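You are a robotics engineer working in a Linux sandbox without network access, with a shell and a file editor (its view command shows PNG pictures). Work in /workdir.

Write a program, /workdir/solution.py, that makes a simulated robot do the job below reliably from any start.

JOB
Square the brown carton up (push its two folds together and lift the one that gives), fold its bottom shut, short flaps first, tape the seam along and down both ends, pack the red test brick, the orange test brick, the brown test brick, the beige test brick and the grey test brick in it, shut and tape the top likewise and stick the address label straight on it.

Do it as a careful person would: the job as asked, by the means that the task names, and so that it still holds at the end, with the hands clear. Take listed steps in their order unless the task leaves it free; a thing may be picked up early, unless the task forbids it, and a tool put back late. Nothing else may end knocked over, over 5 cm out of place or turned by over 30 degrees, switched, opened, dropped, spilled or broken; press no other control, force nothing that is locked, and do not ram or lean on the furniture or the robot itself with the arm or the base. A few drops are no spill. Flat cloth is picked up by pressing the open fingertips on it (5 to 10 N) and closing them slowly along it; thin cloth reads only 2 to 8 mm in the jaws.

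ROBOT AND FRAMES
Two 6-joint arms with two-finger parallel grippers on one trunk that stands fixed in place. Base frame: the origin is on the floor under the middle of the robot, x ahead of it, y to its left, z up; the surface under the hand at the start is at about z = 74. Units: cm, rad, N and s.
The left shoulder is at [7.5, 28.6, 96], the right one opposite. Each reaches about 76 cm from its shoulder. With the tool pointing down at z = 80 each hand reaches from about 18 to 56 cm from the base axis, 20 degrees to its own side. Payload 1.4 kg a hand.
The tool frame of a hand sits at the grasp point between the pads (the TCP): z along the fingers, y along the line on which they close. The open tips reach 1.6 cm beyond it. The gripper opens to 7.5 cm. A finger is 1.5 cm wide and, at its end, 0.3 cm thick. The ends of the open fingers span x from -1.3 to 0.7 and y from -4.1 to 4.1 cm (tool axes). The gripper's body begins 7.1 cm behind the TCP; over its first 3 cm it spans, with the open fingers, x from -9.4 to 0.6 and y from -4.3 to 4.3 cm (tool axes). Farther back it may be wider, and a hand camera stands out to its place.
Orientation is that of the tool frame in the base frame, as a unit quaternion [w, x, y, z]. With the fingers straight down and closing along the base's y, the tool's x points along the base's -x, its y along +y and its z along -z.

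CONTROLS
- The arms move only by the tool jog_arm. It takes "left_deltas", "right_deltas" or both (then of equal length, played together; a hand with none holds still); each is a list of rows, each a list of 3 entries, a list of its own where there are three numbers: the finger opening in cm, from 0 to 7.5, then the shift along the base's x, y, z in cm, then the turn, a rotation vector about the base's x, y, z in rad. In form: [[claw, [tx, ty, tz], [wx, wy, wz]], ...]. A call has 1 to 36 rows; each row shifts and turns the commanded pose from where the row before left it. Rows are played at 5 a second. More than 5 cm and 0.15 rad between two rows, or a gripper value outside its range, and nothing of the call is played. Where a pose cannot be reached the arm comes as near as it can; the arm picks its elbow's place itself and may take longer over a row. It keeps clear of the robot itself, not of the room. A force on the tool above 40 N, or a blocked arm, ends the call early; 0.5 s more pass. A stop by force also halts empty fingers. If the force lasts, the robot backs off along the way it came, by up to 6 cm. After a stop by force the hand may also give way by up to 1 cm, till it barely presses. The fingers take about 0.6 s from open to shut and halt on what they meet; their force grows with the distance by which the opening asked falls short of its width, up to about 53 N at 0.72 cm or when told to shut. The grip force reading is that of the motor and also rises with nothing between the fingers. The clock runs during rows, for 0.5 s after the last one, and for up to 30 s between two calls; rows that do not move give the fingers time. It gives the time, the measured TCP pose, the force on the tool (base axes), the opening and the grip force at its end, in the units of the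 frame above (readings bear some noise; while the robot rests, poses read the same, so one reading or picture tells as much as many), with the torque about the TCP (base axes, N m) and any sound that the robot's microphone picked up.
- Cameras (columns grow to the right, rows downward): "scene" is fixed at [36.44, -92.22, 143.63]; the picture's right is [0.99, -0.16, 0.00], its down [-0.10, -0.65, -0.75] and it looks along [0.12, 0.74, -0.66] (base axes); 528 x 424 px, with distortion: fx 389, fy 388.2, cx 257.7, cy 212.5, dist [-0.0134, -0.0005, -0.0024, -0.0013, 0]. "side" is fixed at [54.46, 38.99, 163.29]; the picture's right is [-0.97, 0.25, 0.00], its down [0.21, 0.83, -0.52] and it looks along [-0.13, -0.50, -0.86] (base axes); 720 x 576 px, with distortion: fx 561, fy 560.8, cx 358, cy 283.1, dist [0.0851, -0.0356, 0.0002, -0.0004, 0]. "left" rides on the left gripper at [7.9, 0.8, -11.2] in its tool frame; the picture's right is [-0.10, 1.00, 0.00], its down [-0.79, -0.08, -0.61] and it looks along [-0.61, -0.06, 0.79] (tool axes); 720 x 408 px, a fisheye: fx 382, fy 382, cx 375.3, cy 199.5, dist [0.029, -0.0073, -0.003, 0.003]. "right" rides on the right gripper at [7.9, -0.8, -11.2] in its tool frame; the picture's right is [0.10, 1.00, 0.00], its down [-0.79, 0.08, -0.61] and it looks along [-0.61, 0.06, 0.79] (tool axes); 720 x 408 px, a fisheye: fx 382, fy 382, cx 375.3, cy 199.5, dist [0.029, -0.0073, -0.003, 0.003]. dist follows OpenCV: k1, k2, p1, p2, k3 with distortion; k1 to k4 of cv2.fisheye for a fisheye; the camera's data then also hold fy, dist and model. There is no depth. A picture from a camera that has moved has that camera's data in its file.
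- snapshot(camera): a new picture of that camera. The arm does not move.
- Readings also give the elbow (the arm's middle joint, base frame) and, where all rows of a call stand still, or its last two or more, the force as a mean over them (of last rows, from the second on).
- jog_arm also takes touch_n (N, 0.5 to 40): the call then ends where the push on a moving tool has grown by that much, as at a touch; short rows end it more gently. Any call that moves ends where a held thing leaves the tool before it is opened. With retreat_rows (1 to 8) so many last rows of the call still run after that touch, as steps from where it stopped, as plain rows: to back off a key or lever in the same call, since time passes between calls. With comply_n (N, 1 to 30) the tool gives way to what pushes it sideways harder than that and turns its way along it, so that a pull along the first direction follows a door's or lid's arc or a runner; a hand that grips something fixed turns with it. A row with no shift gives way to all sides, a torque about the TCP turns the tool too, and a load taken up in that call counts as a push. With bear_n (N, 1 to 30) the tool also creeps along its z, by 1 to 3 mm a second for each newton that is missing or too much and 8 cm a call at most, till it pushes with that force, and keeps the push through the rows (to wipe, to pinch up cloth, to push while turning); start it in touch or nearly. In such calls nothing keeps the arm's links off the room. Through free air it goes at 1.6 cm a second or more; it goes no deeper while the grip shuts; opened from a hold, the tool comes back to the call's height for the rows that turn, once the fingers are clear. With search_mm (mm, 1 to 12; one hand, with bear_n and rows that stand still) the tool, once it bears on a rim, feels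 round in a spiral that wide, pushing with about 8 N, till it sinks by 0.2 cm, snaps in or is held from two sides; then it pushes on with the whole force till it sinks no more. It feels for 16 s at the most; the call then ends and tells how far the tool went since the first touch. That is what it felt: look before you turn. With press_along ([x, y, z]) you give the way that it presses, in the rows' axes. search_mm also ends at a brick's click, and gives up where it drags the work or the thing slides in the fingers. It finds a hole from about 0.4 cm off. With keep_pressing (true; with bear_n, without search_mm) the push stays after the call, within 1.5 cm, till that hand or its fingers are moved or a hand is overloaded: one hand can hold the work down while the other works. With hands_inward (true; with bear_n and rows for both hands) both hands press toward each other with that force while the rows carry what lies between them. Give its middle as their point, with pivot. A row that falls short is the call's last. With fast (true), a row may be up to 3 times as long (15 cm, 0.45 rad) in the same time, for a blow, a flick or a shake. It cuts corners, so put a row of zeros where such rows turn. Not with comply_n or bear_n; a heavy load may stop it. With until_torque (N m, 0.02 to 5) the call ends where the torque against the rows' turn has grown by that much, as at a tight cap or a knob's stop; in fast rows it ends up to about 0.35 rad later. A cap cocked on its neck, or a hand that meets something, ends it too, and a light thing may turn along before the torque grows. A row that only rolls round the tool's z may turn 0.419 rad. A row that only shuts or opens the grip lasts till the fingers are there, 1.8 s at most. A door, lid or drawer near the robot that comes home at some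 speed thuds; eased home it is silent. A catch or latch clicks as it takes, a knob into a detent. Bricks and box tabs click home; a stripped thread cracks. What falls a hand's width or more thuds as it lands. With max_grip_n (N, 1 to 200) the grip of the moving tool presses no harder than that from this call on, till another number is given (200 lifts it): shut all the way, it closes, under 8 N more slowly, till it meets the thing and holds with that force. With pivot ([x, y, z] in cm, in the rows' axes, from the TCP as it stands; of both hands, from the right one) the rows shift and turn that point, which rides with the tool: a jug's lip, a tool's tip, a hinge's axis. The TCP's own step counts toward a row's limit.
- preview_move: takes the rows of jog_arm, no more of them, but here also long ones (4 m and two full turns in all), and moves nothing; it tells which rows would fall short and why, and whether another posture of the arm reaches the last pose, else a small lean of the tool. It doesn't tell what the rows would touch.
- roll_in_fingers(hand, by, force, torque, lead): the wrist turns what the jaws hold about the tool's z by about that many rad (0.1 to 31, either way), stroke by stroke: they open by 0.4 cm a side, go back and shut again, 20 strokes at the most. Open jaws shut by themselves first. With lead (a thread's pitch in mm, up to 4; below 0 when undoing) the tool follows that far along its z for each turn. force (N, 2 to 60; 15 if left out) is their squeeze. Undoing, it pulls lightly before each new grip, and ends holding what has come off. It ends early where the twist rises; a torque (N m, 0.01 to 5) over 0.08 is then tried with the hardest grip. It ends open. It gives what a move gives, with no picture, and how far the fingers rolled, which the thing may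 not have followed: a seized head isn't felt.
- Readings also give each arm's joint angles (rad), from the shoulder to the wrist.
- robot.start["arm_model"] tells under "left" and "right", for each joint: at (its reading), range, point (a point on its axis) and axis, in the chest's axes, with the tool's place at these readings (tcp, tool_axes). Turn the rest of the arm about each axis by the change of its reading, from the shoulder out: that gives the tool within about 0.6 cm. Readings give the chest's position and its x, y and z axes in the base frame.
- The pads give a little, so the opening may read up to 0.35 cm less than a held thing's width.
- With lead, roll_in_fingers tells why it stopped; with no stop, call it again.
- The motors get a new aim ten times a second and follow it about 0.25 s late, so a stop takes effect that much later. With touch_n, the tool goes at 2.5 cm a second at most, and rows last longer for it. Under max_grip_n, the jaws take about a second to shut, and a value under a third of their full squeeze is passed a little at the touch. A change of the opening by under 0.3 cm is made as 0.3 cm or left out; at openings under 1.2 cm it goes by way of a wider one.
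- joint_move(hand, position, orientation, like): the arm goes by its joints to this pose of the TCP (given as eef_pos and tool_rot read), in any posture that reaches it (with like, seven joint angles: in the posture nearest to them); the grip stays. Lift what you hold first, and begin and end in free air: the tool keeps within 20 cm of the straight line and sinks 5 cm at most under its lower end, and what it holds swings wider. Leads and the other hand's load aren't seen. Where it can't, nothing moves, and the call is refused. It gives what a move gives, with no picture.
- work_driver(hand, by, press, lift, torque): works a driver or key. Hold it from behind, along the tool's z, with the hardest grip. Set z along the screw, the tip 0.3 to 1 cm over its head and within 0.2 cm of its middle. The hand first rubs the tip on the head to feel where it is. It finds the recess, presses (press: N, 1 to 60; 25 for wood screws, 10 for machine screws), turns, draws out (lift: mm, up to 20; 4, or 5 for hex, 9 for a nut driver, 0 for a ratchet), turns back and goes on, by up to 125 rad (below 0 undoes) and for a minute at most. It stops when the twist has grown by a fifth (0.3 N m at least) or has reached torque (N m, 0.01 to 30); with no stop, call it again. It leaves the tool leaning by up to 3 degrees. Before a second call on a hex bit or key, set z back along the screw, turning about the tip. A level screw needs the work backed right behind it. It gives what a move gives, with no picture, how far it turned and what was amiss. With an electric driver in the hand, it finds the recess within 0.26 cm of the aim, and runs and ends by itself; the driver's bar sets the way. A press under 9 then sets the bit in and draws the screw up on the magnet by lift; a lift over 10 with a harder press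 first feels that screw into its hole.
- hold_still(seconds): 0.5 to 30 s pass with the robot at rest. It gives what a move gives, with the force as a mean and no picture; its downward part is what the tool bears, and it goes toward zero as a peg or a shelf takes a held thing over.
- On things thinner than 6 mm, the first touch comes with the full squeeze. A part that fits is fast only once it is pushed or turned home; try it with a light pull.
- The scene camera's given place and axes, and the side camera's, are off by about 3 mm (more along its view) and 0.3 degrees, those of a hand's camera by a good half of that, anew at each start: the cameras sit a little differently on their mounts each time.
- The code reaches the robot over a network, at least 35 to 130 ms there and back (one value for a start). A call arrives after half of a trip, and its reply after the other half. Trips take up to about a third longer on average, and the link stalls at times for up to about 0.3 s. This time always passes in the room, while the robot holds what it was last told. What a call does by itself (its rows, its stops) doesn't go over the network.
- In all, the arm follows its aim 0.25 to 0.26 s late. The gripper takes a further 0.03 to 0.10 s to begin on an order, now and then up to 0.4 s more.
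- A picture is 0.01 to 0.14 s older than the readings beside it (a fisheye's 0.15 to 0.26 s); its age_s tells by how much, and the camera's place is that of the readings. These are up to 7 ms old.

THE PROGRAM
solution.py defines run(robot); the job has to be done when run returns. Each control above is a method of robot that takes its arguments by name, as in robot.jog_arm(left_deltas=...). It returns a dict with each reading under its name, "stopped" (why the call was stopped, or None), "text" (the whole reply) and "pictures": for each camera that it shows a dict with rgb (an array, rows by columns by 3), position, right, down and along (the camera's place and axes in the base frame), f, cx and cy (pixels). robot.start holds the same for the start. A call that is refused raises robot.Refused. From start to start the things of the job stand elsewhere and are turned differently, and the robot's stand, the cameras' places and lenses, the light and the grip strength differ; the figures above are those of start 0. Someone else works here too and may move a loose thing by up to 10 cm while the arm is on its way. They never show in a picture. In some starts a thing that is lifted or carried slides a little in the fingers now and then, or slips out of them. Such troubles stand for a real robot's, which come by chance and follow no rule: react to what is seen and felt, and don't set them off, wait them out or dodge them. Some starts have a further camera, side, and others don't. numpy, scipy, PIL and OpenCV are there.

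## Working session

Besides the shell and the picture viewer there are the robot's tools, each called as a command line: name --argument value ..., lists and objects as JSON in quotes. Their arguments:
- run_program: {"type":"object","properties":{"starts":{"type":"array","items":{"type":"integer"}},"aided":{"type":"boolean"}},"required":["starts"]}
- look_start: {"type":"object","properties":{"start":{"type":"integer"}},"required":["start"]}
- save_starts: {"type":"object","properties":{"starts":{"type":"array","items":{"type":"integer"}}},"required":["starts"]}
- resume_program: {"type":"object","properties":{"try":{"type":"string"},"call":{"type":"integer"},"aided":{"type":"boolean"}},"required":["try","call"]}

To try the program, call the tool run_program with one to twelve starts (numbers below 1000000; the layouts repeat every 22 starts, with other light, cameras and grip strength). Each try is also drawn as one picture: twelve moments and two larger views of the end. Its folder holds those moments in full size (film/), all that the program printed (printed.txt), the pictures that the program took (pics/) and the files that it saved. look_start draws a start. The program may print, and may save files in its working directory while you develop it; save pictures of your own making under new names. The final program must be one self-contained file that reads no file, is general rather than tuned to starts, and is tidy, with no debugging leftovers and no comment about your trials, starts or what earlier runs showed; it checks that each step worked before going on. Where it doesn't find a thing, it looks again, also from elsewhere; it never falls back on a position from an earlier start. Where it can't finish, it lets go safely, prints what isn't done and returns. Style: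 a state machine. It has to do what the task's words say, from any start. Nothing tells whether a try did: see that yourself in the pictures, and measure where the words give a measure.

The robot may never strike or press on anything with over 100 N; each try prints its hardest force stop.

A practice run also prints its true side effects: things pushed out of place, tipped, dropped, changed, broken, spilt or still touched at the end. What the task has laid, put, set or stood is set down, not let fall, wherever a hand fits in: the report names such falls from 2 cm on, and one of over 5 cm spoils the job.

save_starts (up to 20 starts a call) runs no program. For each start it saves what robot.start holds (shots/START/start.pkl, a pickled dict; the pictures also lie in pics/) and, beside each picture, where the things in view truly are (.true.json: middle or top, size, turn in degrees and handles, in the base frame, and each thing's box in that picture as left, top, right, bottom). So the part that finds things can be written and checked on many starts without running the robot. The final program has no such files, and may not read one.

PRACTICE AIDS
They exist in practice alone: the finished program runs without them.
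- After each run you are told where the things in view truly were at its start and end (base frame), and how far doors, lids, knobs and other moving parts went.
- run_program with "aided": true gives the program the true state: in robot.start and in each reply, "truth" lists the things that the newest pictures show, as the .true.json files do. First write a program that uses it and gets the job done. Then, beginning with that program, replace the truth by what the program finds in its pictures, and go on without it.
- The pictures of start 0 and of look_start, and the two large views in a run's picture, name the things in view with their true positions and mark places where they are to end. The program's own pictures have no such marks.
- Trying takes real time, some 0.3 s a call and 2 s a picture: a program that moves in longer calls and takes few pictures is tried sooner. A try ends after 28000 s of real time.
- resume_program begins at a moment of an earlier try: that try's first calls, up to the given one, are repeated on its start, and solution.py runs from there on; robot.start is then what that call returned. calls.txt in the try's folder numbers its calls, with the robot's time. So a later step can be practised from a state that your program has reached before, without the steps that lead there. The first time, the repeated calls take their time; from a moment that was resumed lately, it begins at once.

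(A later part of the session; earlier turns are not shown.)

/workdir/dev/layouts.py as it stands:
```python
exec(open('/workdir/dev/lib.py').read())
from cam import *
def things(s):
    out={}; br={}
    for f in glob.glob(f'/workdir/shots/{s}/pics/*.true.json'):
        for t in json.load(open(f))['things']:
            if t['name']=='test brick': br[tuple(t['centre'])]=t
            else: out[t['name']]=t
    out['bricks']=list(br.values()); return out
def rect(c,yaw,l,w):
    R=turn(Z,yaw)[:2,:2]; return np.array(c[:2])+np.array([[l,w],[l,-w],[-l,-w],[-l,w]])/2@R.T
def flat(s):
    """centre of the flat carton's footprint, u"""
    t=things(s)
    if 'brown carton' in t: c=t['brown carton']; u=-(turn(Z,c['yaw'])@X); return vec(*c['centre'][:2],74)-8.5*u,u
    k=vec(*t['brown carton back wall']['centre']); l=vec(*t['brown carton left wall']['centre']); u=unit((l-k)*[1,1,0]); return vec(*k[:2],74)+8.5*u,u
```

```bash
cd /workdir; cat src/d_eyes.py
```

```text
class Fitted:
    """Counts the outline points that the latest fit had in view, and those that lay on an edge."""

    seen = matched = 0

    def sure(self, count, share=0.55):
        return self.matched >= count and self.matched >= share * self.seen


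class Thing(Fitted):
    """Something in the pictures: shape(numbers) lists its prisms with their poses, and x, y and yaw come first."""

    def __init__(self, shape, numbers, spread=(), hinges=()):
        self.shape, self.numbers = shape, np.array(numbers, float)
        self.hinges = hinges  # which of the numbers are angles of folds, to be found anywhere between open and shut
        self.spread = np.r_[np.tile((10, 10, 30), len(numbers) > len(spread)), spread]
        self.expected = self.numbers.copy()

    def parts(self):
        return self.shape(self.numbers)


class Shot(Fitted):
    """A picture in terms of brightness and colour ratios, with the camera that took it and what the arms hide."""

    def __init__(self, name, picture, rig):
        self.name, self.picture = name, picture
        self.given = Pose(picture["position"], np.column_stack([picture[k] for k in ("right", "down", "along")]))
        self.joints = {h: rig.joints(h) for h in HANDS}
        self.widths = {h: rig.width(h) for h in HANDS}
        self.wobble = np.zeros(6)
        logs = np.log(cv2.GaussianBlur(np.float32(picture["rgb"]), (0, 0), 0.7) + 8)
        self.features = np.dstack([logs.mean(2), logs[..., 0] - logs[..., 1], logs[..., 1] - logs[..., 2]])
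        self.pose = self.free = None
        self.maps = {}

    def place(self, error, wobble):
        """Where the camera truly was, given its calibration and this picture's own small error."""
        pose = self.given
        if self.name in HANDS:
            arm, joints = Arm(self.name, error[6:]), self.joints[self.name]
            pose = arm.chain(joints + arm.offsets)[0] * NOMINAL[self.name].chain(joints)[0].inv() * pose
        return pose * nudge(error[:6] + wobble)

    def project(self, points):
        local = (np.asarray(points, np.float32) - np.float32(self.pose.p)) @ np.float32(self.pose.R)
        x, y, z = np.moveaxis(local, -1, 0)
        lens = self.picture
        k = [float(v) for v in lens.get("dist", np.zeros(5))]
        if lens.get("model") == "fisheye":
            r = np.hypot(x, y) + 1e-9
            t = np.minimum(np.arctan2(r, z), 1.5)
            s = t * t
            gain = t * (1 + s * (k[0] + s * (k[1] + s * (k[2] + s * k[3])))) / r
            x, y = x * gain, y * gain
        else:
            z = np.maximum(z, 0.9 * np.hypot(x, y) + 1e-6)
            x, y = x / z, y / z
            s = x * x + y * y
            gain = 1 + s * (k[0] + s * (k[1] + s * k[4]))
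            x, y = (x * gain + 2 * k[2] * x * y + k[3] * (s + 2 * x * x), y * gain + k[2] * (s + 2 * y * y) + 2 * k[3] * x * y)
        return np.float32(np.stack([lens["f"] * x + lens["cx"], lens.get("fy", lens["f"]) * y + lens["cy"]], -1) - 0.5)

    def scale(self, points):
        """Pixels per cm at these points."""
        return self.picture["f"] / np.linalg.norm(np.asarray(points) - self.pose.p, axis=-1)

    @staticmethod
    def sample(image, pixels):
        """The image at a grid of pixels; zero outside it."""
        return cv2.remap(image, np.float32(pixels), None, cv2.INTER_LINEAR)

    def mask_arms(self):
        free = np.ones(self.features.shape[:2], np.float32)
        for hand, arm in ARMS.items():
            balls = arm_balls(hand, arm.chain(self.joints[hand] + arm.offsets)[0], self.widths[hand])
            own = hand == self.name
            balls = balls[self.pose.inv()(balls[:, :3])[:, 2] > (2 if own else 0)]
            radii = (balls[:, 3] + (0.35 if own else 1.0)) * self.scale(balls[:, :3])
            for (u, v), radius in zip(self.project(balls[:, :3]), radii):
                cv2.circle(free, (int(u), int(v)), int(radius), 0, -1)
        free[:2], free[-2:], free[:, :2], free[:, -2:] = 0, 0, 0, 0
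        self.free = free

    def table_colour(self):
        spots = self.project(np.dstack([*np.mgrid[34:70:1.5, -70:40:1.5], np.full((24, 74), TABLE)]))
        values = self.sample(self.features, spots)[self.sample(self.free, spots) > 0.99]
        warmth = values[:, 1] + values[:, 2]
        return np.median(values[warmth < np.quantile(warmth, 0.35)], 0)

    def like(self, colour):
        if colour not in self.maps:
            self.maps[colour] = np.float32(likeness(self.features, colour))
        return self.maps[colour]

    def outline(self, parts, others=()):
        """For each prism, the points in view at which its colour ends: its index, points in its frame, ways out."""
        eye = self.pose.p
        found = [prism.contour(pose.inv()(eye)) for pose, prism in parts]
        owner = np.concatenate([np.full(len(points), i) for i, (points, _) in enumerate(found)])
        local = np.vstack([points for points, _ in found])
        points = np.vstack([pose(points) for (pose, _), (points, _) in zip(parts, found)])
        out = np.vstack([out @ pose.R.T for (pose, _), (_, out) in zip(parts, found)])
        colours = np.array([prism.colour for _, prism in parts])[owner]
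        near = 1 - 0.4 / np.linalg.norm(points - eye, axis=1)
        keep = np.ones(len(points), bool)
        for i, (pose, prism) in enumerate([*parts, *others]):
            back = pose.inv()
            beside = prism.hit(back(eye), back(points + 0.25 * out))
            keep &= np.where((colours == prism.colour) & (i < len(parts)), np.isinf(beside), beside > near) | (owner == i)
            keep &= (prism.hit(back(eye), back(points)) > near) | (owner == i) | (colours == "hole")
        return owner[keep], local[keep], points[keep], out[keep]

    def edges(self, parts, others, reach):
        """Looks across the outline, within reach cm, for the step from each prism's colour to another.

        Gives the points (prism's index, own frame), the normals in the picture, the offsets found and their weights."""
        owner, local, points, out = self.outline(parts, others)
        pixels = self.project(points)
        normals = self.project(points + 0.2 * out) - pixels
        normals /= np.maximum(np.linalg.norm(normals, axis=1), 1e-6)[:, None]
        keep = self.sample(self.free, pixels[None])[0] > 0.99 if len(pixels) else np.zeros(0, bool)
        owner, local, points, pixels, normals = (a[keep] for a in (owner, local, points, pixels, normals))
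        if not len(owner):
            return None
        span = np.maximum(reach * self.scale(points), 2.0)
        steps = np.arange(-math.ceil(span.max()) - 3, math.ceil(span.max()) + 3.1, 0.5)
        lines = pixels[:, None] + steps[:, None] * normals[:, None]
        profile, free = self.sample(self.features, lines), self.sample(self.free, lines) > 0.99
        like = np.zeros(free.shape)
        for i in np.unique(owner):
            like[owner == i] = likeness(profile[owner == i], parts[i][1].colour)
        change = np.linalg.norm((profile[:, 7:-3] - profile[:, 3:-7]) * (0.5, 1, 1), axis=2)
        inside, outside = np.maximum(like[:, :-10], like[:, 2:-8]), like[:, 10:]
        quality = np.sqrt(np.minimum(change, 1) * inside * (1 - 0.85 * outside)) * free[:, :-10] * free[:, 10:]
        peaks = change >= np.maximum(np.roll(change, 1, 1), np.roll(change, -1, 1))
        best = (quality * peaks * np.exp(-0.5 * (steps[5:-5] / span[:, None]) ** 2))[:, 1:-1].argmax(1) + 1
        rows = np.arange(len(best))
        before, at, after = (change[rows, best + k] for k in (-1, 0, 1))
        offsets = steps[5:-5][best] + np.clip(0.25 * (before - after) / (before - 2 * at + after - 1e-6), -0.5, 0.5)
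        return owner, local, normals, offsets, np.clip((quality[rows, best] - 0.12) / 0.15, 0, 1)

    def probes(self, parts, depth, others=()):
        """Pairs of points just within and just outside the outline, by colour."""
        owner, _, points, out = self.outline(parts, others)
        colours = np.array([prism.colour for _, prism in parts])[owner]
        depths = np.where(colours == "hole", 0.6, depth)[:, None]
        return {c: ((points - depths * out)[colours == c], (points + depths * out)[colours == c]) for c in set(colours)}

    def agreement(self, probes, shifts):
        """How well the probes match the picture, for each of many shifts of them."""
        total = np.zeros(len(shifts))
        for colour, pair in probes.items():
            inner, outer = (self.project(np.float32(p[::2]) + np.float32(shifts)[:, None]) for p in pair)
            free = self.sample(self.free, inner) * self.sample(self.free, outer)
            total += (free * (self.sample(self.like(colour), inner) - self.sample(self.like(colour), outer) - 0.2)).sum(1)
        return total


class Eyes:
    """Takes pictures, finds things in them, and calibrates the cameras and the arms' joints against each other."""

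    FIXED = vec(0.25, 0.25, 0.4, 0.25, 0.25, 0.25)  # how far off a camera may sit, in cm and degrees
    RIDING = np.r_[0.15, 0.15, 0.2, 0.15, 0.15, 0.15, 0.6, 0.6, 0.6, 4, 2.5, 2.5, 0.6, 0.6, 0.6]  # then the arm's own errors
    WOBBLE = vec(0.15, 0.15, 0.15, 0.25, 0.25, 0.25)

    def __init__(self, robot, rig):
        self.robot, self.rig = robot, rig
        self.fixed = [name for name in robot.start["pictures"] if name not in HANDS]
        self.errors = {name: np.zeros(15 if name in HANDS else 6) for name in (*self.fixed, *HANDS)}
        self.tints = {}

    def shoot(self, *names):
        return [self.develop(name, self.robot.snapshot(camera=name)["pictures"][name]) for name in names]

    def develop(self, name, picture):
        shot = Shot(name, picture, self.rig)
        shot.pose = shot.place(self.errors[name], shot.wobble)
        shot.mask_arms()
        if name not in self.tints:
            self.tints[name] = shot.table_colour()
        shot.features -= self.tints[name]
        return shot

    def search(self, thing, shots, reach, spin, step=1.0, others=()):
        """Moves a thing to where its outline matches best on a grid of places and turns. Gives the score."""
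        along = np.arange(-reach, reach + 1e-6, step)
        shifts = np.array([(x, y, 0) for x in along for y in along])
        size = np.ptp(np.vstack([pose(prism.corners) for pose, prism in thing.parts()]), axis=0).max()
        best = (-np.inf,)
        for yaw in np.linspace(-spin, spin, 2 * math.ceil(math.radians(spin) * size / 2 / step / 1.3) + 1):
            numbers = thing.numbers.copy()
            numbers[2] += yaw
            parts = thing.shape(numbers)
            scores = sum(shot.agreement(shot.probes(parts, 0.3 + step / 2, others), shifts) for shot in shots)
            numbers[:2] += shifts[scores.argmax(), :2]
            if scores.max() > best[0]:
                best = (scores.max(), numbers)
        thing.numbers = best[1]
        return best[0]

    def unfold(self, thing, shots, others=()):
        """Turns each of a thing's folds to the angle at which its outline matches best."""
        shifts = np.array([(x, y, 0) for x in (-0.7, 0, 0.7) for y in (-0.7, 0, 0.7)])

        def score(index, angle):
            parts = thing.shape(np.where(np.arange(len(thing.numbers)) == index, angle, thing.numbers))
            total = sum(shot.agreement(shot.probes(parts, 0.8, others), shifts) for shot in shots).max()
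            return total - min(abs(angle - thing.expected[index]) / 5, 4)

        for index in thing.hinges:
            thing.numbers[index] = thing.expected[index] = max((thing.numbers[index], *range(2, 99, 6)), key=partial(score, index))

    def fit(self, things, shots, reaches=(1.2, 0.8, 0.5, 0.3, 0.3), calibrate=(), loose=1.0, others=(), moving=True):
        """Adjusts things, each picture's own error and the cameras named till the outlines lie on the edges seen."""
        blocks = [(t.numbers, t.expected, t.spread if moving else t.spread * 1e-4) for t in things]
        blocks += [(s.wobble, 0, self.WOBBLE * (loose if s.name in HANDS else 0.3)) for s in shots]
        blocks += [(self.errors[name], 0, self.RIDING if name in HANDS else self.FIXED) for name in calibrate]
        ends = np.cumsum([len(block[0]) for block in blocks])
        slots = [slice(end - len(block[0]), end) for end, block in zip(ends, blocks)]
        for reach in reaches:
            shapes = [[t.shape(t.numbers + d) for d in 0.05 * np.eye(len(t.numbers) + 1, len(t.numbers), -1)] for t in things]
            rows, offsets, weights, sigmas, whose = [], [], [], [], []
            for j, shot in enumerate(shots):
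                error = self.errors[shot.name]
                shot.pose = shot.place(error, shot.wobble)
                cameras = [(slots[len(things) + j], [shot.pose * nudge(d) for d in 0.05 * np.eye(6)])]
                if shot.name in calibrate:
                    cameras += [(slots[len(things) + len(shots) + calibrate.index(shot.name)],
                                 [shot.place(error + d, shot.wobble) for d in 0.05 * np.eye(len(error))])]
                for i, variants in enumerate(shapes):
                    rest = [part for k, v in enumerate(shapes) if k != i for part in v[0]]
                    found = shot.edges(variants[0], [*rest, *others], reach)
                    if found is None:
                        continue
                    owner, local, normals, offset, weight = found
                    points, *moved = (np.einsum("nij,nj->ni", np.array([pose.R for pose, _ in parts])[owner], local)
                                      + np.array([pose.p for pose, _ in parts])[owner] for parts in variants)
                    pixels = shot.project(points)
                    slope = np.stack([((shot.project(points + 0.1 * d) - pixels) * normals).sum(1) / 0.1 for d in np.eye(3)], 1)
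                    row = np.zeros((len(points), ends[-1]))
                    for slot, places in [(slots[i], moved)] + [(s, [(shot.pose * p.inv())(points) for p in poses]) for s, poses in cameras]:
                        row[:, slot] = np.stack([((place - points) * slope).sum(1) / 0.05 for place in places], 1)
                    rows.append(row)
                    offsets.append(offset)
                    weights.append(weight)
                    sigmas.append(np.hypot(0.6, 0.1 * shot.scale(points)))
                    whose.append(np.full((len(points), 2), (i, j)))
            for item in (*things, *shots):
                item.seen = item.matched = 0
            if not rows:
                return
            rows, (offsets, weights, sigmas, whose) = np.vstack(rows), map(np.concatenate, (offsets, weights, sigmas, whose))
            prior = 1 / np.concatenate([block[2] for block in blocks]) ** 2
            pull = np.concatenate([block[1] - block[0] for block in blocks])
            step = np.zeros(ends[-1])
            for slack in (1 + 3 * reach, 1 + 2 * reach, 1 + reach, 1.3):
                w = weights / sigmas ** 2 / (1 + ((offsets - rows @ step) / sigmas / slack) ** 2) ** 2
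                step = np.linalg.solve(rows.T @ (rows * w[:, None]) + np.diag(prior), rows.T @ (w * offsets) + prior * pull)
            for (values, _, _), slot in zip(blocks, slots):
                values += step[slot]
            good = (weights > 0.3) & (np.abs(offsets - rows @ step) < 2.2 * sigmas)
            for column, items in zip(whose.T, (things, shots)):
                for i, item in enumerate(items):
                    item.seen, item.matched = int((column == i).sum()), int(good[column == i].sum())
        for shot in shots:
            shot.pose = shot.place(self.errors[shot.name], shot.wobble)

    def spots(self, colour, shots, region, height, size, count):
        """The likeliest places of a patch of colour, about size cm wide, at a height over a region of the table."""
        grid = np.mgrid[region[0]:region[1]:0.5, region[2]:region[3]:0.5]
        points = np.dstack([*grid, np.full(grid.shape[1:], height)])
        free = [shot.sample(shot.free, shot.project(points)) for shot in shots]
        votes = sum(f * shot.sample(shot.like(colour), shot.project(points)) for f, shot in zip(free, shots)) / (sum(free) + 0.3)
        votes = cv2.GaussianBlur(votes, (0, 0), size * 0.7) - 0.6 * cv2.GaussianBlur(votes, (0, 0), size * 2.5)
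        peaks = np.argwhere((votes == cv2.dilate(votes, np.ones((7, 7)))) & (votes > 0.06))
        return [points[i, j, :2] for i, j in sorted(peaks, key=lambda p: -votes[p[0], p[1]])[:count]]

    def best(self, candidates, shots, reach, spin, step=1.0, others=(), unfold=True):
        """Of several guesses at a thing, the one that the pictures bear out best, fitted to them."""
        if not candidates:
            return None
        thing = max(candidates, key=lambda t: self.search(t, shots, reach, spin, step, others))
        if thing.hinges and unfold:
            self.unfold(thing, shots, others)
            self.search(thing, shots, 1.5, 3, 0.75, others)
        thing.expected[:3] = thing.numbers[:3]
        self.fit([thing], shots, others=others)
        return thing

    def refind(self, thing, shots, count, others=(), wide=12, unfold=True):
        """Fits a thing to new pictures, near where it was or else farther off. Tells whether it was found."""
        before, fits = thing.numbers.copy(), []
        for reach, spin, step in ((1.5, 6, 0.75), (wide, 5 * wide, 1.0)):
            thing.numbers, thing.expected = before.copy(), before.copy()
            self.best([thing], shots, reach, spin, step, others, unfold)
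            if thing.sure(count, 0.75):
                return True
            if thing.sure(count):
                fits.append((thing.matched, thing.numbers))
        thing.numbers = max(fits, key=lambda fit: fit[0])[1] if fits else before
        return bool(fits)

    def align(self, shot, things):
        """Finds where a hand's camera, not yet calibrated, stood towards things whose places are known."""
        parts = [part for thing in things for part in thing.parts()]
        along = np.arange(-6, 6.1, 0.75)
        shifts = np.array([(x, y, 0) for x in along for y in along])
        start, best = shot.place(self.errors[shot.name], np.zeros(6)), (-np.inf,)
        centre = np.r_[(start.p + start.R[:, 2] * 25)[:2], TABLE]
        for angle, rise in itertools.product((-5, 0, 5), (-2, 0, 2)):
            shot.pose = start.turned(turn(Z, angle), centre).shifted(rise * Z)
            scores = shot.agreement(shot.probes(parts, 0.8), shifts)
            if scores.max() > best[0]:
                best = (scores.max(), shot.pose.shifted(-shifts[scores.argmax()]))
        change = start.inv() * best[1]
        shot.wobble = np.r_[change.p, np.degrees(rotvec(change.R))]
        self.fit(things, [shot], (2.0, 1.5, 1.2, 0.8), loose=25, moving=False)

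    def calibrate(self, things, shots):
        """Works out the errors of the cameras and arms from pictures of things that the fixed cameras have found."""
        for shot in shots:
            if shot.name in HANDS:
                self.align(shot, things)
        self.fit(things, shots, (1.0, 0.6, 0.4), loose=25)
        good = [shot for shot in shots if shot.name not in HANDS or shot.sure(60, 0.6)]
        self.fit(things, good, (0.5, 0.5), calibrate=tuple(self.errors))
        for shot in shots:
            shot.wobble[:] = 0
        self.fit(things, shots, (1.0, 0.6, 0.4, 0.3), calibrate=tuple(self.errors))
        for hand in HANDS:
            self.rig.calibrate(hand, self.errors[hand][6:])
        for shot in shots:
            shot.mask_arms()
        return all(sum(shot.name == hand and shot.sure(60, 0.65) for shot in shots) >= 3 for hand in HANDS)
```

```bash
cd /workdir; cat dev/x; cat tmp/full.py; ls dev; cat dev/harness.py 2>/dev/null | head -150
```

```text
#!/bin/bash
# usage: dev/x [try call]... < experiment source
cd /workdir; mkdir -p exps; n=$(ls exps | wc -l); cat > exps/e$n.py
R="["; while [ -n "$1" ]; do R="$R(\"$1\", $2), "; shift 2; done; R="$R]"
(cat src/a_base.py src/b_rig.py $(ls src/[c-z]_*.py) dev/harness.py $(ls dev/common.py 2>/dev/null) exps/e$n.py; echo; echo "RESUME = $R") > solution.py; python3 -m py_compile solution.py && echo built e$n
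def experiment(spy, rig):
    job = make_job(spy, rig); spy.stop.update(states=(), fails=7)
    state = job.work(); print('== END', state, '#%d' % spy.n)
    if state == 'done': job.leave()
    job.report(state)
cam.py
coll.py
common.py
crop.py
dry.py
final
harness.py
ident.py
kin.py
l
layouts.py
lib.py
o
ol
sheet.py
vis.py
x


# ---------------------------------------------------------------- dev harness
import pickle as _pk, os as _os, glob as _glob, time as _time, sys as _sys
np.set_printoptions(precision=2, suppress=True, linewidth=200)
_LOG = open('log.txt', 'w', buffering=1)
_print = print
def print(*a, **k): _print(*a, **k, file=_LOG)
_STD = ('time:', 'left_', 'right_', 'chest ', 'right joints', 'left joints', 'taken')


class Spy:
    def __init__(self, robot):
        self._r = robot; self.start = robot.start; self.Refused = robot.Refused; self.n = 0; self.truth = robot.start.get('truth'); self.verbose = True; self.hist = []; self.rig = None; self.extra = {}

    def __getattr__(self, name):
        f = getattr(self._r, name)

        def call(**kw):
            self.flush()
            r = f(**kw)
            self.n += 1
            if r.get('truth') is not None: self.truth = r['truth']
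            self.pending = self.n
            if name not in ('snapshot', 'preview_move'):
                notes = [l for l in r['text'].split('\n') if l.strip() and not l.startswith(_STD)]
                if self.verbose or notes or r['stopped']:
                    hs = [h for h in HANDS if h + '_deltas' in kw or kw.get('hand') == h] or HANDS
                    print('#%d t%.0f %s' % (self.n, r['time'], name[:3]), ' | '.join('%s p%s F%s w%.2f' % (h[0], np.round(r[h + '_eef_pos'], 1), np.round(r.get(h + '_mean force', r[h + '_wrist_force']), 0), r[h + '_grip_width']) for h in hs), ' // '.join(notes).replace('the force on the tool changed by as much as was asked','TOUCH').replace("; the commanded pose now lies on the row's line, as far along as the tool got",' (aim on line)')[:400])
            elif name == 'preview_move':
                print('#%d preview' % self.n, r['text'][:500])
            return r
        return call

    pending = None
    snap = staticmethod(lambda: None)

    def flush(self):
        if self.pending and self.rig is not None:
            n = self.pending; self.pending = None; self.snap()
            self.saved[n] = _pk.dumps(dict(aim={h: (self.rig.aim[h].p, self.rig.aim[h].R) for h in HANDS}, sent={h: (self.rig.sent[h].p, self.rig.sent[h].R) for h in HANDS}, drag=self.rig.drag, claw=self.rig.claw, extra=self.extra, last={k: v for k, v in self.rig.last.items() if k not in ('pictures', 'truth', 'arm_model')}))

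    def dump(self):
        self.flush()
        _pk.dump((self.model, self.saved), open('ckpt.pkl', 'wb'))


def boot(robot):
    spy = Spy(robot); spy.saved = {}
    global RESUME
    if isinstance(RESUME, list):
        def miss(r):
            last = _pk.loads(_pk.load(open('/workdir/runs/%s/ckpt.pkl' % r[0], 'rb'))[1][r[1]])['last']
            return sum(np.abs(np.array(last[k]) - robot.start[k]).sum() for k in ('left_eef_pos', 'right_eef_pos', 'time'))
        RESUME = min(RESUME, key=miss) if robot.start['time'] > 0 else None
    spy.which = RESUME
    if RESUME:
        spy.model, saved = _pk.load(open('/workdir/runs/%s/ckpt.pkl' % RESUME[0], 'rb'))
        spy.n = RESUME[1]; spy.saved = {k: v for k, v in saved.items() if k <= spy.n}
        st = _pk.loads(saved[spy.n]); spy.extra = st['extra']
        rig = Rig(spy); rig.aim = {h: Pose(*st['aim'][h]) for h in HANDS}; rig.claw = st['claw']; rig.sent = {h: Pose(*st.get('sent', st['aim'])[h]) for h in HANDS}; rig.drag = st.get('drag', rig.drag)
        if 'left_eef_pos' not in rig.last: rig.last = st['last']
    else:
        spy.model = {k: robot.start[k] for k in ('arm_model', 'chest position')}
        rig = Rig(spy)
    spy.rig = rig
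    return spy, rig


def T(spy, name):
    th = spy.truth['things'] if isinstance(spy.truth, dict) else spy.truth
    return [t for t in th if t['name'] == name]


def report(spy, tag='', cams=()):
    seen = {}
    for c in cams:
        spy.snapshot(camera=c)
        for t in (spy.truth['things'] if isinstance(spy.truth, dict) else spy.truth or []): seen[t['name']] = t
    if not cams:
        for t in (spy.truth['things'] if isinstance(spy.truth, dict) else spy.truth or []): seen[t['name']] = t
    out = []
    for n, t in sorted(seen.items()):
        if 'now' in t and abs(t['now']) > 2.5 and n.split()[2:] not in (['back', 'wall'], ['right', 'wall']): out.append('%s %.0f' % (''.join(w[0] if w != 'back' else 'k' for w in n.split()[2:]), t['now']))
    for n in ('brown carton', 'red tape gun'):
        if n in seen: t = seen[n]; out.append('%s %s yaw %s tilt %s' % (n[-6:], t['centre'], t.get('yaw'), t.get('tilt')))
    print('   TRUE', tag, '; '.join(out))
    return seen


def run(robot):
    spy, rig = boot(robot)
    try:
        experiment(spy, rig)
    except Exception:
        import traceback; print('CRASH', '\n'.join(l[:200] for l in traceback.format_exc().split('\n') if not l.strip().startswith(('~', '^'))))
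    finally:
        spy.dump()
```

```bash
cd /workdir; cat dev/common.py; cat dev/ol; cat dev/vis.py; cat tmp/t41.py tmp/t44.py
```

```text
_T0 = _time.time()


def go(spy, rig, state='survey', until=(), fails=4):
    job = make_job(spy, rig); spy.stop.update(states=until, fails=fails); print('== END', job.work(state), '#%d' % spy.n); return job


def freeze(o):
    if isinstance(o, Pose): return ('@pose', o.p.copy(), o.R.copy())
    if isinstance(o, Thing): return ('@thing', freeze({k: (v.copy() if isinstance(v, np.ndarray) else v) for k, v in o.__dict__.items()}))
    if isinstance(o, partial): return ('@partial', freeze(o.func), freeze(list(o.args)))
    if callable(o): return ('@f', o.__name__)
    if isinstance(o, Counter): return Counter(o)
    if isinstance(o, dict): return {k: freeze(v) for k, v in o.items()}
    if isinstance(o, list): return [freeze(v) for v in o]
    if isinstance(o, tuple): return ('@tuple', [freeze(v) for v in o])
    if isinstance(o, Prism): return ('@prism', dict(o.__dict__))
    if isinstance(o, Block): return ('@block', freeze(o.pose), o.half * 2)
    return o


def thaw(o):
    if isinstance(o, tuple) and o and isinstance(o[0], str):
        if o[0] == '@pose': return Pose(o[1], o[2])
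        if o[0] == '@thing': t = Thing.__new__(Thing); t.__dict__.update(thaw(o[1])); return t
        if o[0] == '@partial': return partial(thaw(o[1]), *thaw(o[2]))
        if o[0] == '@tuple': return tuple(thaw(v) for v in o[1])
        if o[0] == '@block': return Block(thaw(o[1]), o[2])
        if o[0] == '@prism': p = Prism.__new__(Prism); p.__dict__.update(o[1]); return p
        if o[0] == '@f': return globals()[o[1]]
    if isinstance(o, Counter): return o
    if isinstance(o, dict): return {k: thaw(v) for k, v in o.items()}
    if isinstance(o, list): return [thaw(v) for v in o]
    return o


def make_job(spy, rig):
    spy.verbose = False
    if not hasattr(rig, 'heard'): rig.heard = Counter()
    job = Job.__new__(Job); job.robot, job.rig = spy, rig; job.eyes = eyes = Eyes.__new__(Eyes); eyes.robot, eyes.rig = spy, rig
    if 'job' in spy.extra:
        job.__dict__.update(packed={}, holding=False, seams=0); job.__dict__.update(thaw(spy.extra['job'])); job.__dict__.setdefault('work_place', job.label and job.find_work_place()); eyes.fixed, eyes.errors, eyes.tints = spy.extra['eyes']
        for h in HANDS: ARMS[h].calibrate(spy.extra['arms'][h])
    else:
        Job.__init__(job, spy); job.rig = job.eyes.rig = rig; eyes = job.eyes; eyes.fixed = ['scene']; eyes.errors.pop('side', None); spy.extra['arms'] = {h: np.zeros(9) for h in HANDS}
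    cal = rig.calibrate
    def calibrate(h, e): spy.extra['arms'][h] = np.array(e); cal(h, e); print('   cal', h, np.round(e, 1))
    rig.calibrate = calibrate
    def snap(): spy.extra['job'] = freeze({k: v for k, v in job.__dict__.items() if k not in ('robot', 'rig', 'eyes', 'note', 'look')}); spy.extra['eyes'] = (eyes.fixed, eyes.errors, eyes.tints)
    spy.snap = snap
    job_stop = spy.stop = {'states': (), 'fails': 4}
    def note(tag, cams=(), quiet=False, plain=False, state=None, roller=False):
        if state: return state in spy.stop['states'] or sum(job.failures.values()) - spy.fails0 >= spy.stop['fails']
        if plain: return print(tag, 'from #%d' % spy.n, 'real %.0f' % (_time.time() - _T0))
        if roller: return true_roller(spy, job, tag, cams)
        if not quiet: report(spy, '#%d %s' % (spy.n, tag), cams)
    job.note = note; spy.fails0 = sum(job.failures.values())
    develop = eyes.develop
    def dev(name, pic):
        shot = develop(name, pic); shot.n = spy.n; return shot
    eyes.develop = dev
    refind = eyes.refind
    def ref(thing, shots, *a, **k):
        b = thing.numbers.copy(); ok = refind(thing, shots, *a, **k)
        print('   look', [(s.n, s.name) for s in shots], getattr(thing.shape, 'args', None) or thing.shape.__name__, ok, '%d/%d' % (thing.matched, thing.seen), thing.numbers.round(1), 'moved', (thing.numbers - b).round(1)[:3]); return ok
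    eyes.refind = ref
    return job


def steps(spy, job, *names):
    for n in names:
        for job.tries in range(3):
            print('== %s from #%d t%.0f' % (n, spy.n, job.rig.last['time']))
            try:
                getattr(job, n)(); break
            except Setback as e:
                print('   SETBACK', e, e.state)
                if e.state or job.tries == 2: return False
    print('== done #%d' % spy.n); return True


def show(spy, name):
    for t in T(spy, name): print('   ', {k: v for k, v in t.items() if k not in ('box',)})


def true_box(spy, job):
    t = T(spy, 'brown carton')
    if not t: return job.box
    t = t[0]; out = unit(vec(*(job.box.p[:2] - t['centre'][:2]), 0)); yaw = t['yaw'] + 90
    if turn(Z, yaw)[:, 0] @ out < 0: yaw += 180
    own = yaw + wrap(yaw_of(job.box) - yaw + 90, 180) * 0 + (0 if abs(wrap(yaw - yaw_of(job.box))) < 90 else 180)
    return level(vec(*t['centre'][:2], job.box.p[2]) + 8.675 * turn(Z, yaw)[:, 0], own)


def true_roller(spy, job, tag, cams):
    F = job.box.R.T @ job.rig.force('right'); n = spy.n
    for c in cams: spy.snapshot(camera=c)
    G = job.rig.pose('right') * job.gun_grip.inv(); g = T(spy, 'red tape gun'); txt = ''
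    box = true_box(spy, job); d = job.box.inv() * box
    if g and 'handles' in g[0]:
        c, h = vec(*g[0]['centre']), vec(*g[0]['handles'][0]); a, b = unit(G.R @ (vec(-13.97, 4.87, 0) - vec(-23.4, 3.3, 0))), unit(c - h)
        R = from_rotvec(np.cross(a, b)) @ G.R; t = box.inv() * Pose(c - R @ vec(-13.97, 4.87, 0), R)
        txt = 'true %s h %.0f axis %s' % (t.p.round(1), math.degrees(math.atan2(-t.R[2, 0], -t.R[1, 0])), t.R[1:, 2].round(2))
    print('   #%d' % n, tag, txt, 'F', F.round(), 'box', d.p[:2].round(1), '%.0f' % yaw_of(d), 'left', box.inv()(job.rig.pose('left')(TIP)).round(1))
#!/bin/bash
# print a try's log, trimmed: dev/ol 056_start88 [width] [from pattern] [to pattern]
cd /workdir; cat runs/$1/log.txt | sed -E 's/ ?stops so far: [0-9]+(, the hardest at [0-9]+ N)?( \/\/ )?/ /' | grep -v '^#[0-9]* t[0-9]* \(jog\|hol\) .* $' | sed -n "/${3:-.}/,${4:+/$4/}$([ -z "$4" ] && echo '$')p" | sed -E 's/; (pe gun|carton) \[[^]]*\] yaw [-0-9.]+ tilt 0//; s/\b(kbf|fbf|lbf|rbf) (89|90|91); //g' | cut -c1-${2:-200}
exec(open('/workdir/dev/layouts.py').read()); exec(open('/workdir/dev/dry.py').read().split('\n',1)[1])
import time
class FakeRig:
    def __init__(s,q,w): s.q,s.w=q,w
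    def joints(s,h): return np.array(s.q[h],float)
    def width(s,h): return s.w[h]
    def pose(s,h): return ARMS[h].chain(s.joints(h)+ARMS[h].offsets)[0]
class FakeRobot:
    start={'pictures':{'scene':0,'side':0,'left':0,'right':0}}
def picture(path):
    d=json.load(open(path[:-4]+'.json')); d['rgb']=cv2.imread(path)[...,::-1].copy(); return d
def start_eyes(s):
    st=pickle.load(open(f'/workdir/shots/{s}/start.pkl','rb')); rig=FakeRig({h:np.degrees(np.delete(st[h+'_joint angles'],2)) for h in HANDS},{h:7.5 for h in HANDS})
    for a in ARMS.values(): a.calibrate(np.zeros(9))
    e=Eyes(FakeRobot,rig); return e,{n:e.develop(n,st['pictures'][n]) for n in st['pictures']}
def overlay(shot,things,zoom=1,box=None,mask=True):
    im=shot.picture['rgb'][...,::-1].copy()
    if mask: im[shot.free<.5]=im[shot.free<.5]//2+np.uint8([60,0,60])
    x0,y0=0,0
    if box: x0,y0,x1,y1=box; im=im[y0:y1,x0:x1]
    im=cv2.resize(im,None,fx=zoom,fy=zoom,interpolation=cv2.INTER_CUBIC)
    allp=[t.parts() if hasattr(t,'parts') else t for t in things if t is not None]
    for i,parts in enumerate(allp):
        f=shot.edges(parts,[p for k,v in enumerate(allp) if k!=i for p in v],.3)
        if f is None: continue
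        owner,local,n,off,w=f; P=np.array([parts[o][0](l) for o,l in zip(owner,local)]); u=shot.project(P)
        for a,o,ww,sc in zip(u,off,w,shot.scale(P)):
            good=ww>.3 and abs(o)<2.2*math.hypot(.6,.1*sc)
            cv2.circle(im,(int((a[0]-x0+.5)*zoom),int((a[1]-y0+.5)*zoom)),1,(0,255,0) if good else (0,0,255),-1)
    return im
def sheet(ims,cols,path='/workdir/tmp/s.png'):
    h=max(i.shape[0] for i in ims); w=max(i.shape[1] for i in ims); ims=[cv2.copyMakeBorder(i,0,h-i.shape[0],0,w-i.shape[1],0) for i in ims]
    while len(ims)%cols: ims.append(np.zeros_like(ims[0]))
    cv2.imwrite(path,np.vstack([np.hstack(ims[i:i+cols]) for i in range(0,len(ims),cols)]))
def true_gun_numbers(t): return vec(*(vec(*t['handles'][0][:2])+turn(Z,t['yaw'])[:2,:2]@(12.95,2.6)),t['yaw'])
def true_flat(s):
    m,u=flat(s); c=m+8.5*u; return vec(c[0],c[1],math.degrees(math.atan2(u[1],u[0]))-90)
def true_things(s,e,shots):
    """Things at their true places; brick colours from the pictures."""
    tr=things(s); out=[Thing(flat_shape,true_flat(s))]
    for t in tr['bricks']:
        c=max(BRICK_COLOURS,key=lambda c:sum(sh.agreement(sh.probes(brick_shape(c,(*t['centre'][:2],t['yaw']))[:1],.8),np.zeros((1,3)))[0] for sh in shots))
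        out.append(Thing(partial(brick_shape,c),(*t['centre'][:2],t['yaw'])))
    return out
def load_survey(s,run=52):
    data=pickle.load(open(glob.glob(f'/workdir/runs/{run:03d}_start{s}/survey.pkl')[0],'rb'))
    for a in ARMS.values(): a.calibrate(np.zeros(9))
    rig=FakeRig(None,None); rig.calibrate=lambda h,e: ARMS[h].calibrate(e)
    e=Eyes(FakeRobot,rig); shots=[]; truth={}
    for name,p,q,w,t in data:
        p['rgb']=cv2.imdecode(p['png'],1); rig.q,rig.w=q,w; shots.append(e.develop(name,p))
        for x in (t['things'] if isinstance(t,dict) else t or []): truth[(x['name'],tuple(x.get('centre',())))]=x
    return e,shots,list(truth.values())
def true_survey(s):
    e,shots,tr=load_survey(s); e.errors,wb=pickle.load(open(f'/workdir/tmp/tcal{s}.pkl','rb'))
    for h in HANDS: ARMS[h].calibrate(e.errors[h][6:])
    for x,w in zip(shots,wb): x.wobble=w.copy(); x.pose=x.place(e.errors[x.name],x.wobble); x.mask_arms()
    return e,shots,tr
def layout(s):
    t=things(s); l=t['address label']; f=true_flat(s)
    bricks=[Block(level((*b['centre'],),b['yaw']),BRICK) for b in t['bricks']]
    feeder=Block(level((*l['centre'][:2],77.75),l['yaw']+90)*Pose((2.6,0,0)),(11.8,12,7.5))
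    return level((*f[:2],TABLE),f[2]),bricks,feeder

def dry_job(s,**k):
    j,r=dry(**k); t=things(s); l=t['address label']
    j.carton=Thing(flat_shape,true_flat(s)); j.gun=Thing(gun_shape,pickle.load(open('/workdir/tmp/guns.pkl','rb'))[s]); j.gun_home=j.gun.numbers.copy(); j.label=Thing(label_shape,(*l['centre'][:2],l['yaw']+90))
    j.bricks={c:Thing(partial(brick_shape,c),(*b['centre'][:2],b['yaw'])) for c,b in zip(BRICK_COLOURS,t['bricks'])}
    j.work_place=j.find_work_place(); j.look=lambda *a,**k: True; j.holds_gun=lambda: True; r.job=j; return j,r
_P=None
def fake_shot(hand,poses,w=7.5):
    global _P
    if _P is None: _P=pickle.load(open('/workdir/shots/4/start.pkl','rb'))['pictures']
    rig=FakeRig({h:NOMINAL[h].solve(poses[h])[0] for h in HANDS},{h:w for h in HANDS}); p=dict(_P[hand])
    if hand in HANDS:
        s=1 if hand=='left' else -1; C=poses[hand]*Pose((7.9,.8*s,-11.2),np.column_stack([(-.1*s,1,0),(-.79,-.08*s,-.61),(-.61,-.06*s,.79)]))
        p.update(position=C.p,right=C.R[:,0],down=C.R[:,1],along=C.R[:,2])
    x=Shot(hand,p,rig); x.pose=x.given; x.mask_arms(); return x
def visible(shot,parts):
    P=np.vstack([a(b.points) for a,b in parts]); return (shot.sample(shot.free,shot.project(P)[None])>.9).mean()

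def dry_standing(s,upright,dy=0):
    j,r=dry_job(s,**VIEW_CARTON); j.upright=upright; j.gun.numbers=vec(*PARKING[1]); r.width=lambda h:1
    j.carton=Thing(partial(standing_shape,upright),(*(j.work_place+(0,dy,0)),90,*SPREAD),(8,15,15,15,15))
    if upright: j.bricks={}
    return j,r
def names():
    n=len(finger_balls(0)); return ['fin']*n+['body']*12+['neck']*2+['stalk']*6+['cam']+['wr0','wr1','wr2','pitch']+['fore']*6+['upper']*7
def closest(L,R,wl=0,wr=0):
    a,b=arm_balls('left',L,wl),arm_balls('right',R,wr); d=np.linalg.norm(a[:,None,:3]-b[None,:,:3],axis=2)-a[:,None,3]-b[None,:,3]; i,k=np.unravel_index(d.argmin(),d.shape); N=names(); return '%.1f %s-%s'%(d.min(),N[i],N[k])

_H=open('/workdir/dev/harness.py').read(); _C=open('/workdir/dev/common.py').read(); exec(_C[_C.index('def freeze'):_C.index('def make_job')])
_CK={}
def state_at(run,n):
    if run not in _CK: _CK[run]=pickle.load(open(f'/workdir/runs/{run}/ckpt.pkl','rb'))[1]
    return pickle.loads(_CK[run][n])
def restore(run,n):
    st=state_at(run,n); j=Job.__new__(Job); j.__dict__.update(thaw(st['extra']['job']))
    for h in HANDS: ARMS[h].calibrate(st['extra']['arms'][h])
    rig=Rig.__new__(Rig); rig.last=st['last']; rig.claw=st['claw']; rig.aim={h:Pose(*st['aim'][h]) for h in HANDS}; j.rig=rig
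    e=Eyes.__new__(Eyes); e.rig=rig; e.fixed,e.errors,e.tints=st['extra']['eyes']; j.eyes=e; j.note=lambda *a,**k: print('   note',a[0]); return j
def pic_path(run,n):
    snaps=[int(l.split()[0]) for l in open(f'/workdir/runs/{run}/calls.txt') if 'snapshot' in l]
    pics=sorted(glob.glob(f'/workdir/runs/{run}/pics/*.png'),key=lambda p:int(p.split('/')[-1].split('_')[0]))
    return pics[snaps.index(n)-len(snaps)]
def shots_at(run,*ns):
    j=restore(run,ns[0]); out=[]
    for n in ns:
        p=pic_path(run,n); out.append(j.eyes.develop(p.split('_')[-1][:-4],picture(p)))
    return j,out

def spring_force(run,n,hand,at=None):
    """force at the fingertips from the joints' deflection, in the carton's frame"""
    j=restore(run,n); st=state_at(run,n); arm=NOMINAL[hand]; q=j.rig.joints(hand); cmd=arm.solve(Pose(*st['sent'][hand]))[0]-Rig.SAG
    tool,axes,pts=arm.chain(q); p=tool(TIP) if at is None else (tool*j.gun_grip.inv()).p; J=np.cross(axes,p-pts); dq=cmd-q
    w=1/(Rig.FRICTION*Arm.SPRINGS); F=np.linalg.lstsq(J*w[:,None],dq*Arm.SPRINGS*w,rcond=None)[0]
    return j.box.R.T@F, dq, Pose(*st['sent'][hand]).gap(j.rig.reading(hand)), j.box.R.T@j.rig.force(hand), j.box.inv()(j.rig.pose(hand)(TIP))
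exec(open('/workdir/dev/vis.py').read())
class E:
    def shoot(s,*a): return [0]
    def fit(s,t,*a,**k): pass
    def refind(s,*a,**k): return True
for s,u in ((4,0),(5,0),(4,1),(5,1),(0,1),(12,1),(16,1)):
    j,r=dry_standing(s,u); j.eyes=E(); r.width=lambda h:0.27; j.carton.numbers[3]=90; j.carton.numbers[4:]=0; j.short_flaps(); j.long_flaps(); j.give_way=lambda s:0; j.roller_place=lambda: vec(0,-END,1); j.note('end'); 
    j.bear_down=lambda pose,push:(setattr(j,'rest',pose),r.move(left=j.bearing((0,0,-push))))
    j.rest=j.box * tip(heading(-90, 42), (0, 6, 0))
    j.tape(); j.stow_gun()
    if not u: j.lay_over() if not r.__dict__.update(pose=lambda h:r.aim[h].shifted(j.box.R[:,1]*(3.3 if h=='left' else -3.3))) else 0; j.stand_upright()
    print(s,u,'|'.join(r.out))
exec(open('/workdir/dev/vis.py').read())
j,r=dry_job(0)
for up in (False,True):
  j.upright=up; j.carton=Thing(partial(open_shape,up) if 'open_shape' in globals() else j.carton.shape,(44.5,-26,28,90,90,90,90,90))
  A=ARMS['left']
  def N(R,pt,ratio):
    pose=j.box*tip(R,pt); f=j.box.R@vec(0,ratio,-1)
    g=pose.gap(A.lean(pose,f*8))[0]
    return 8*8.6/g
  for name,R,pt in (('42',heading(-90,42),(0,6,0)),('42u9',heading(-90,42),(0,9.5,0)),('55',heading(-90,55),(0,10,0)),('60',heading(-90,60),(0,10.5,0)),('20',heading(-90,20),(0,9,0)),('0',heading(-90,0),(0,9,0)),('-15',heading(-90,-15),(0,9,0.8)),('-30',heading(-90,-30),(0,9.5,1.6)),('hold',heading(-130,10)@turn(Z,-40),(5.5,9,.4))):
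    pose=j.box*tip(R,pt)
    print(up,name,'margin %.0f'%ease('left',pose),'N',[round(N(R,pt,q),1) for q in (0.3,0,-0.25,-0.5,-0.8)],'low %.1f'%(arm_balls('left',pose,4)[:,2]-arm_balls('left',pose,4)[:,3]).min())
```

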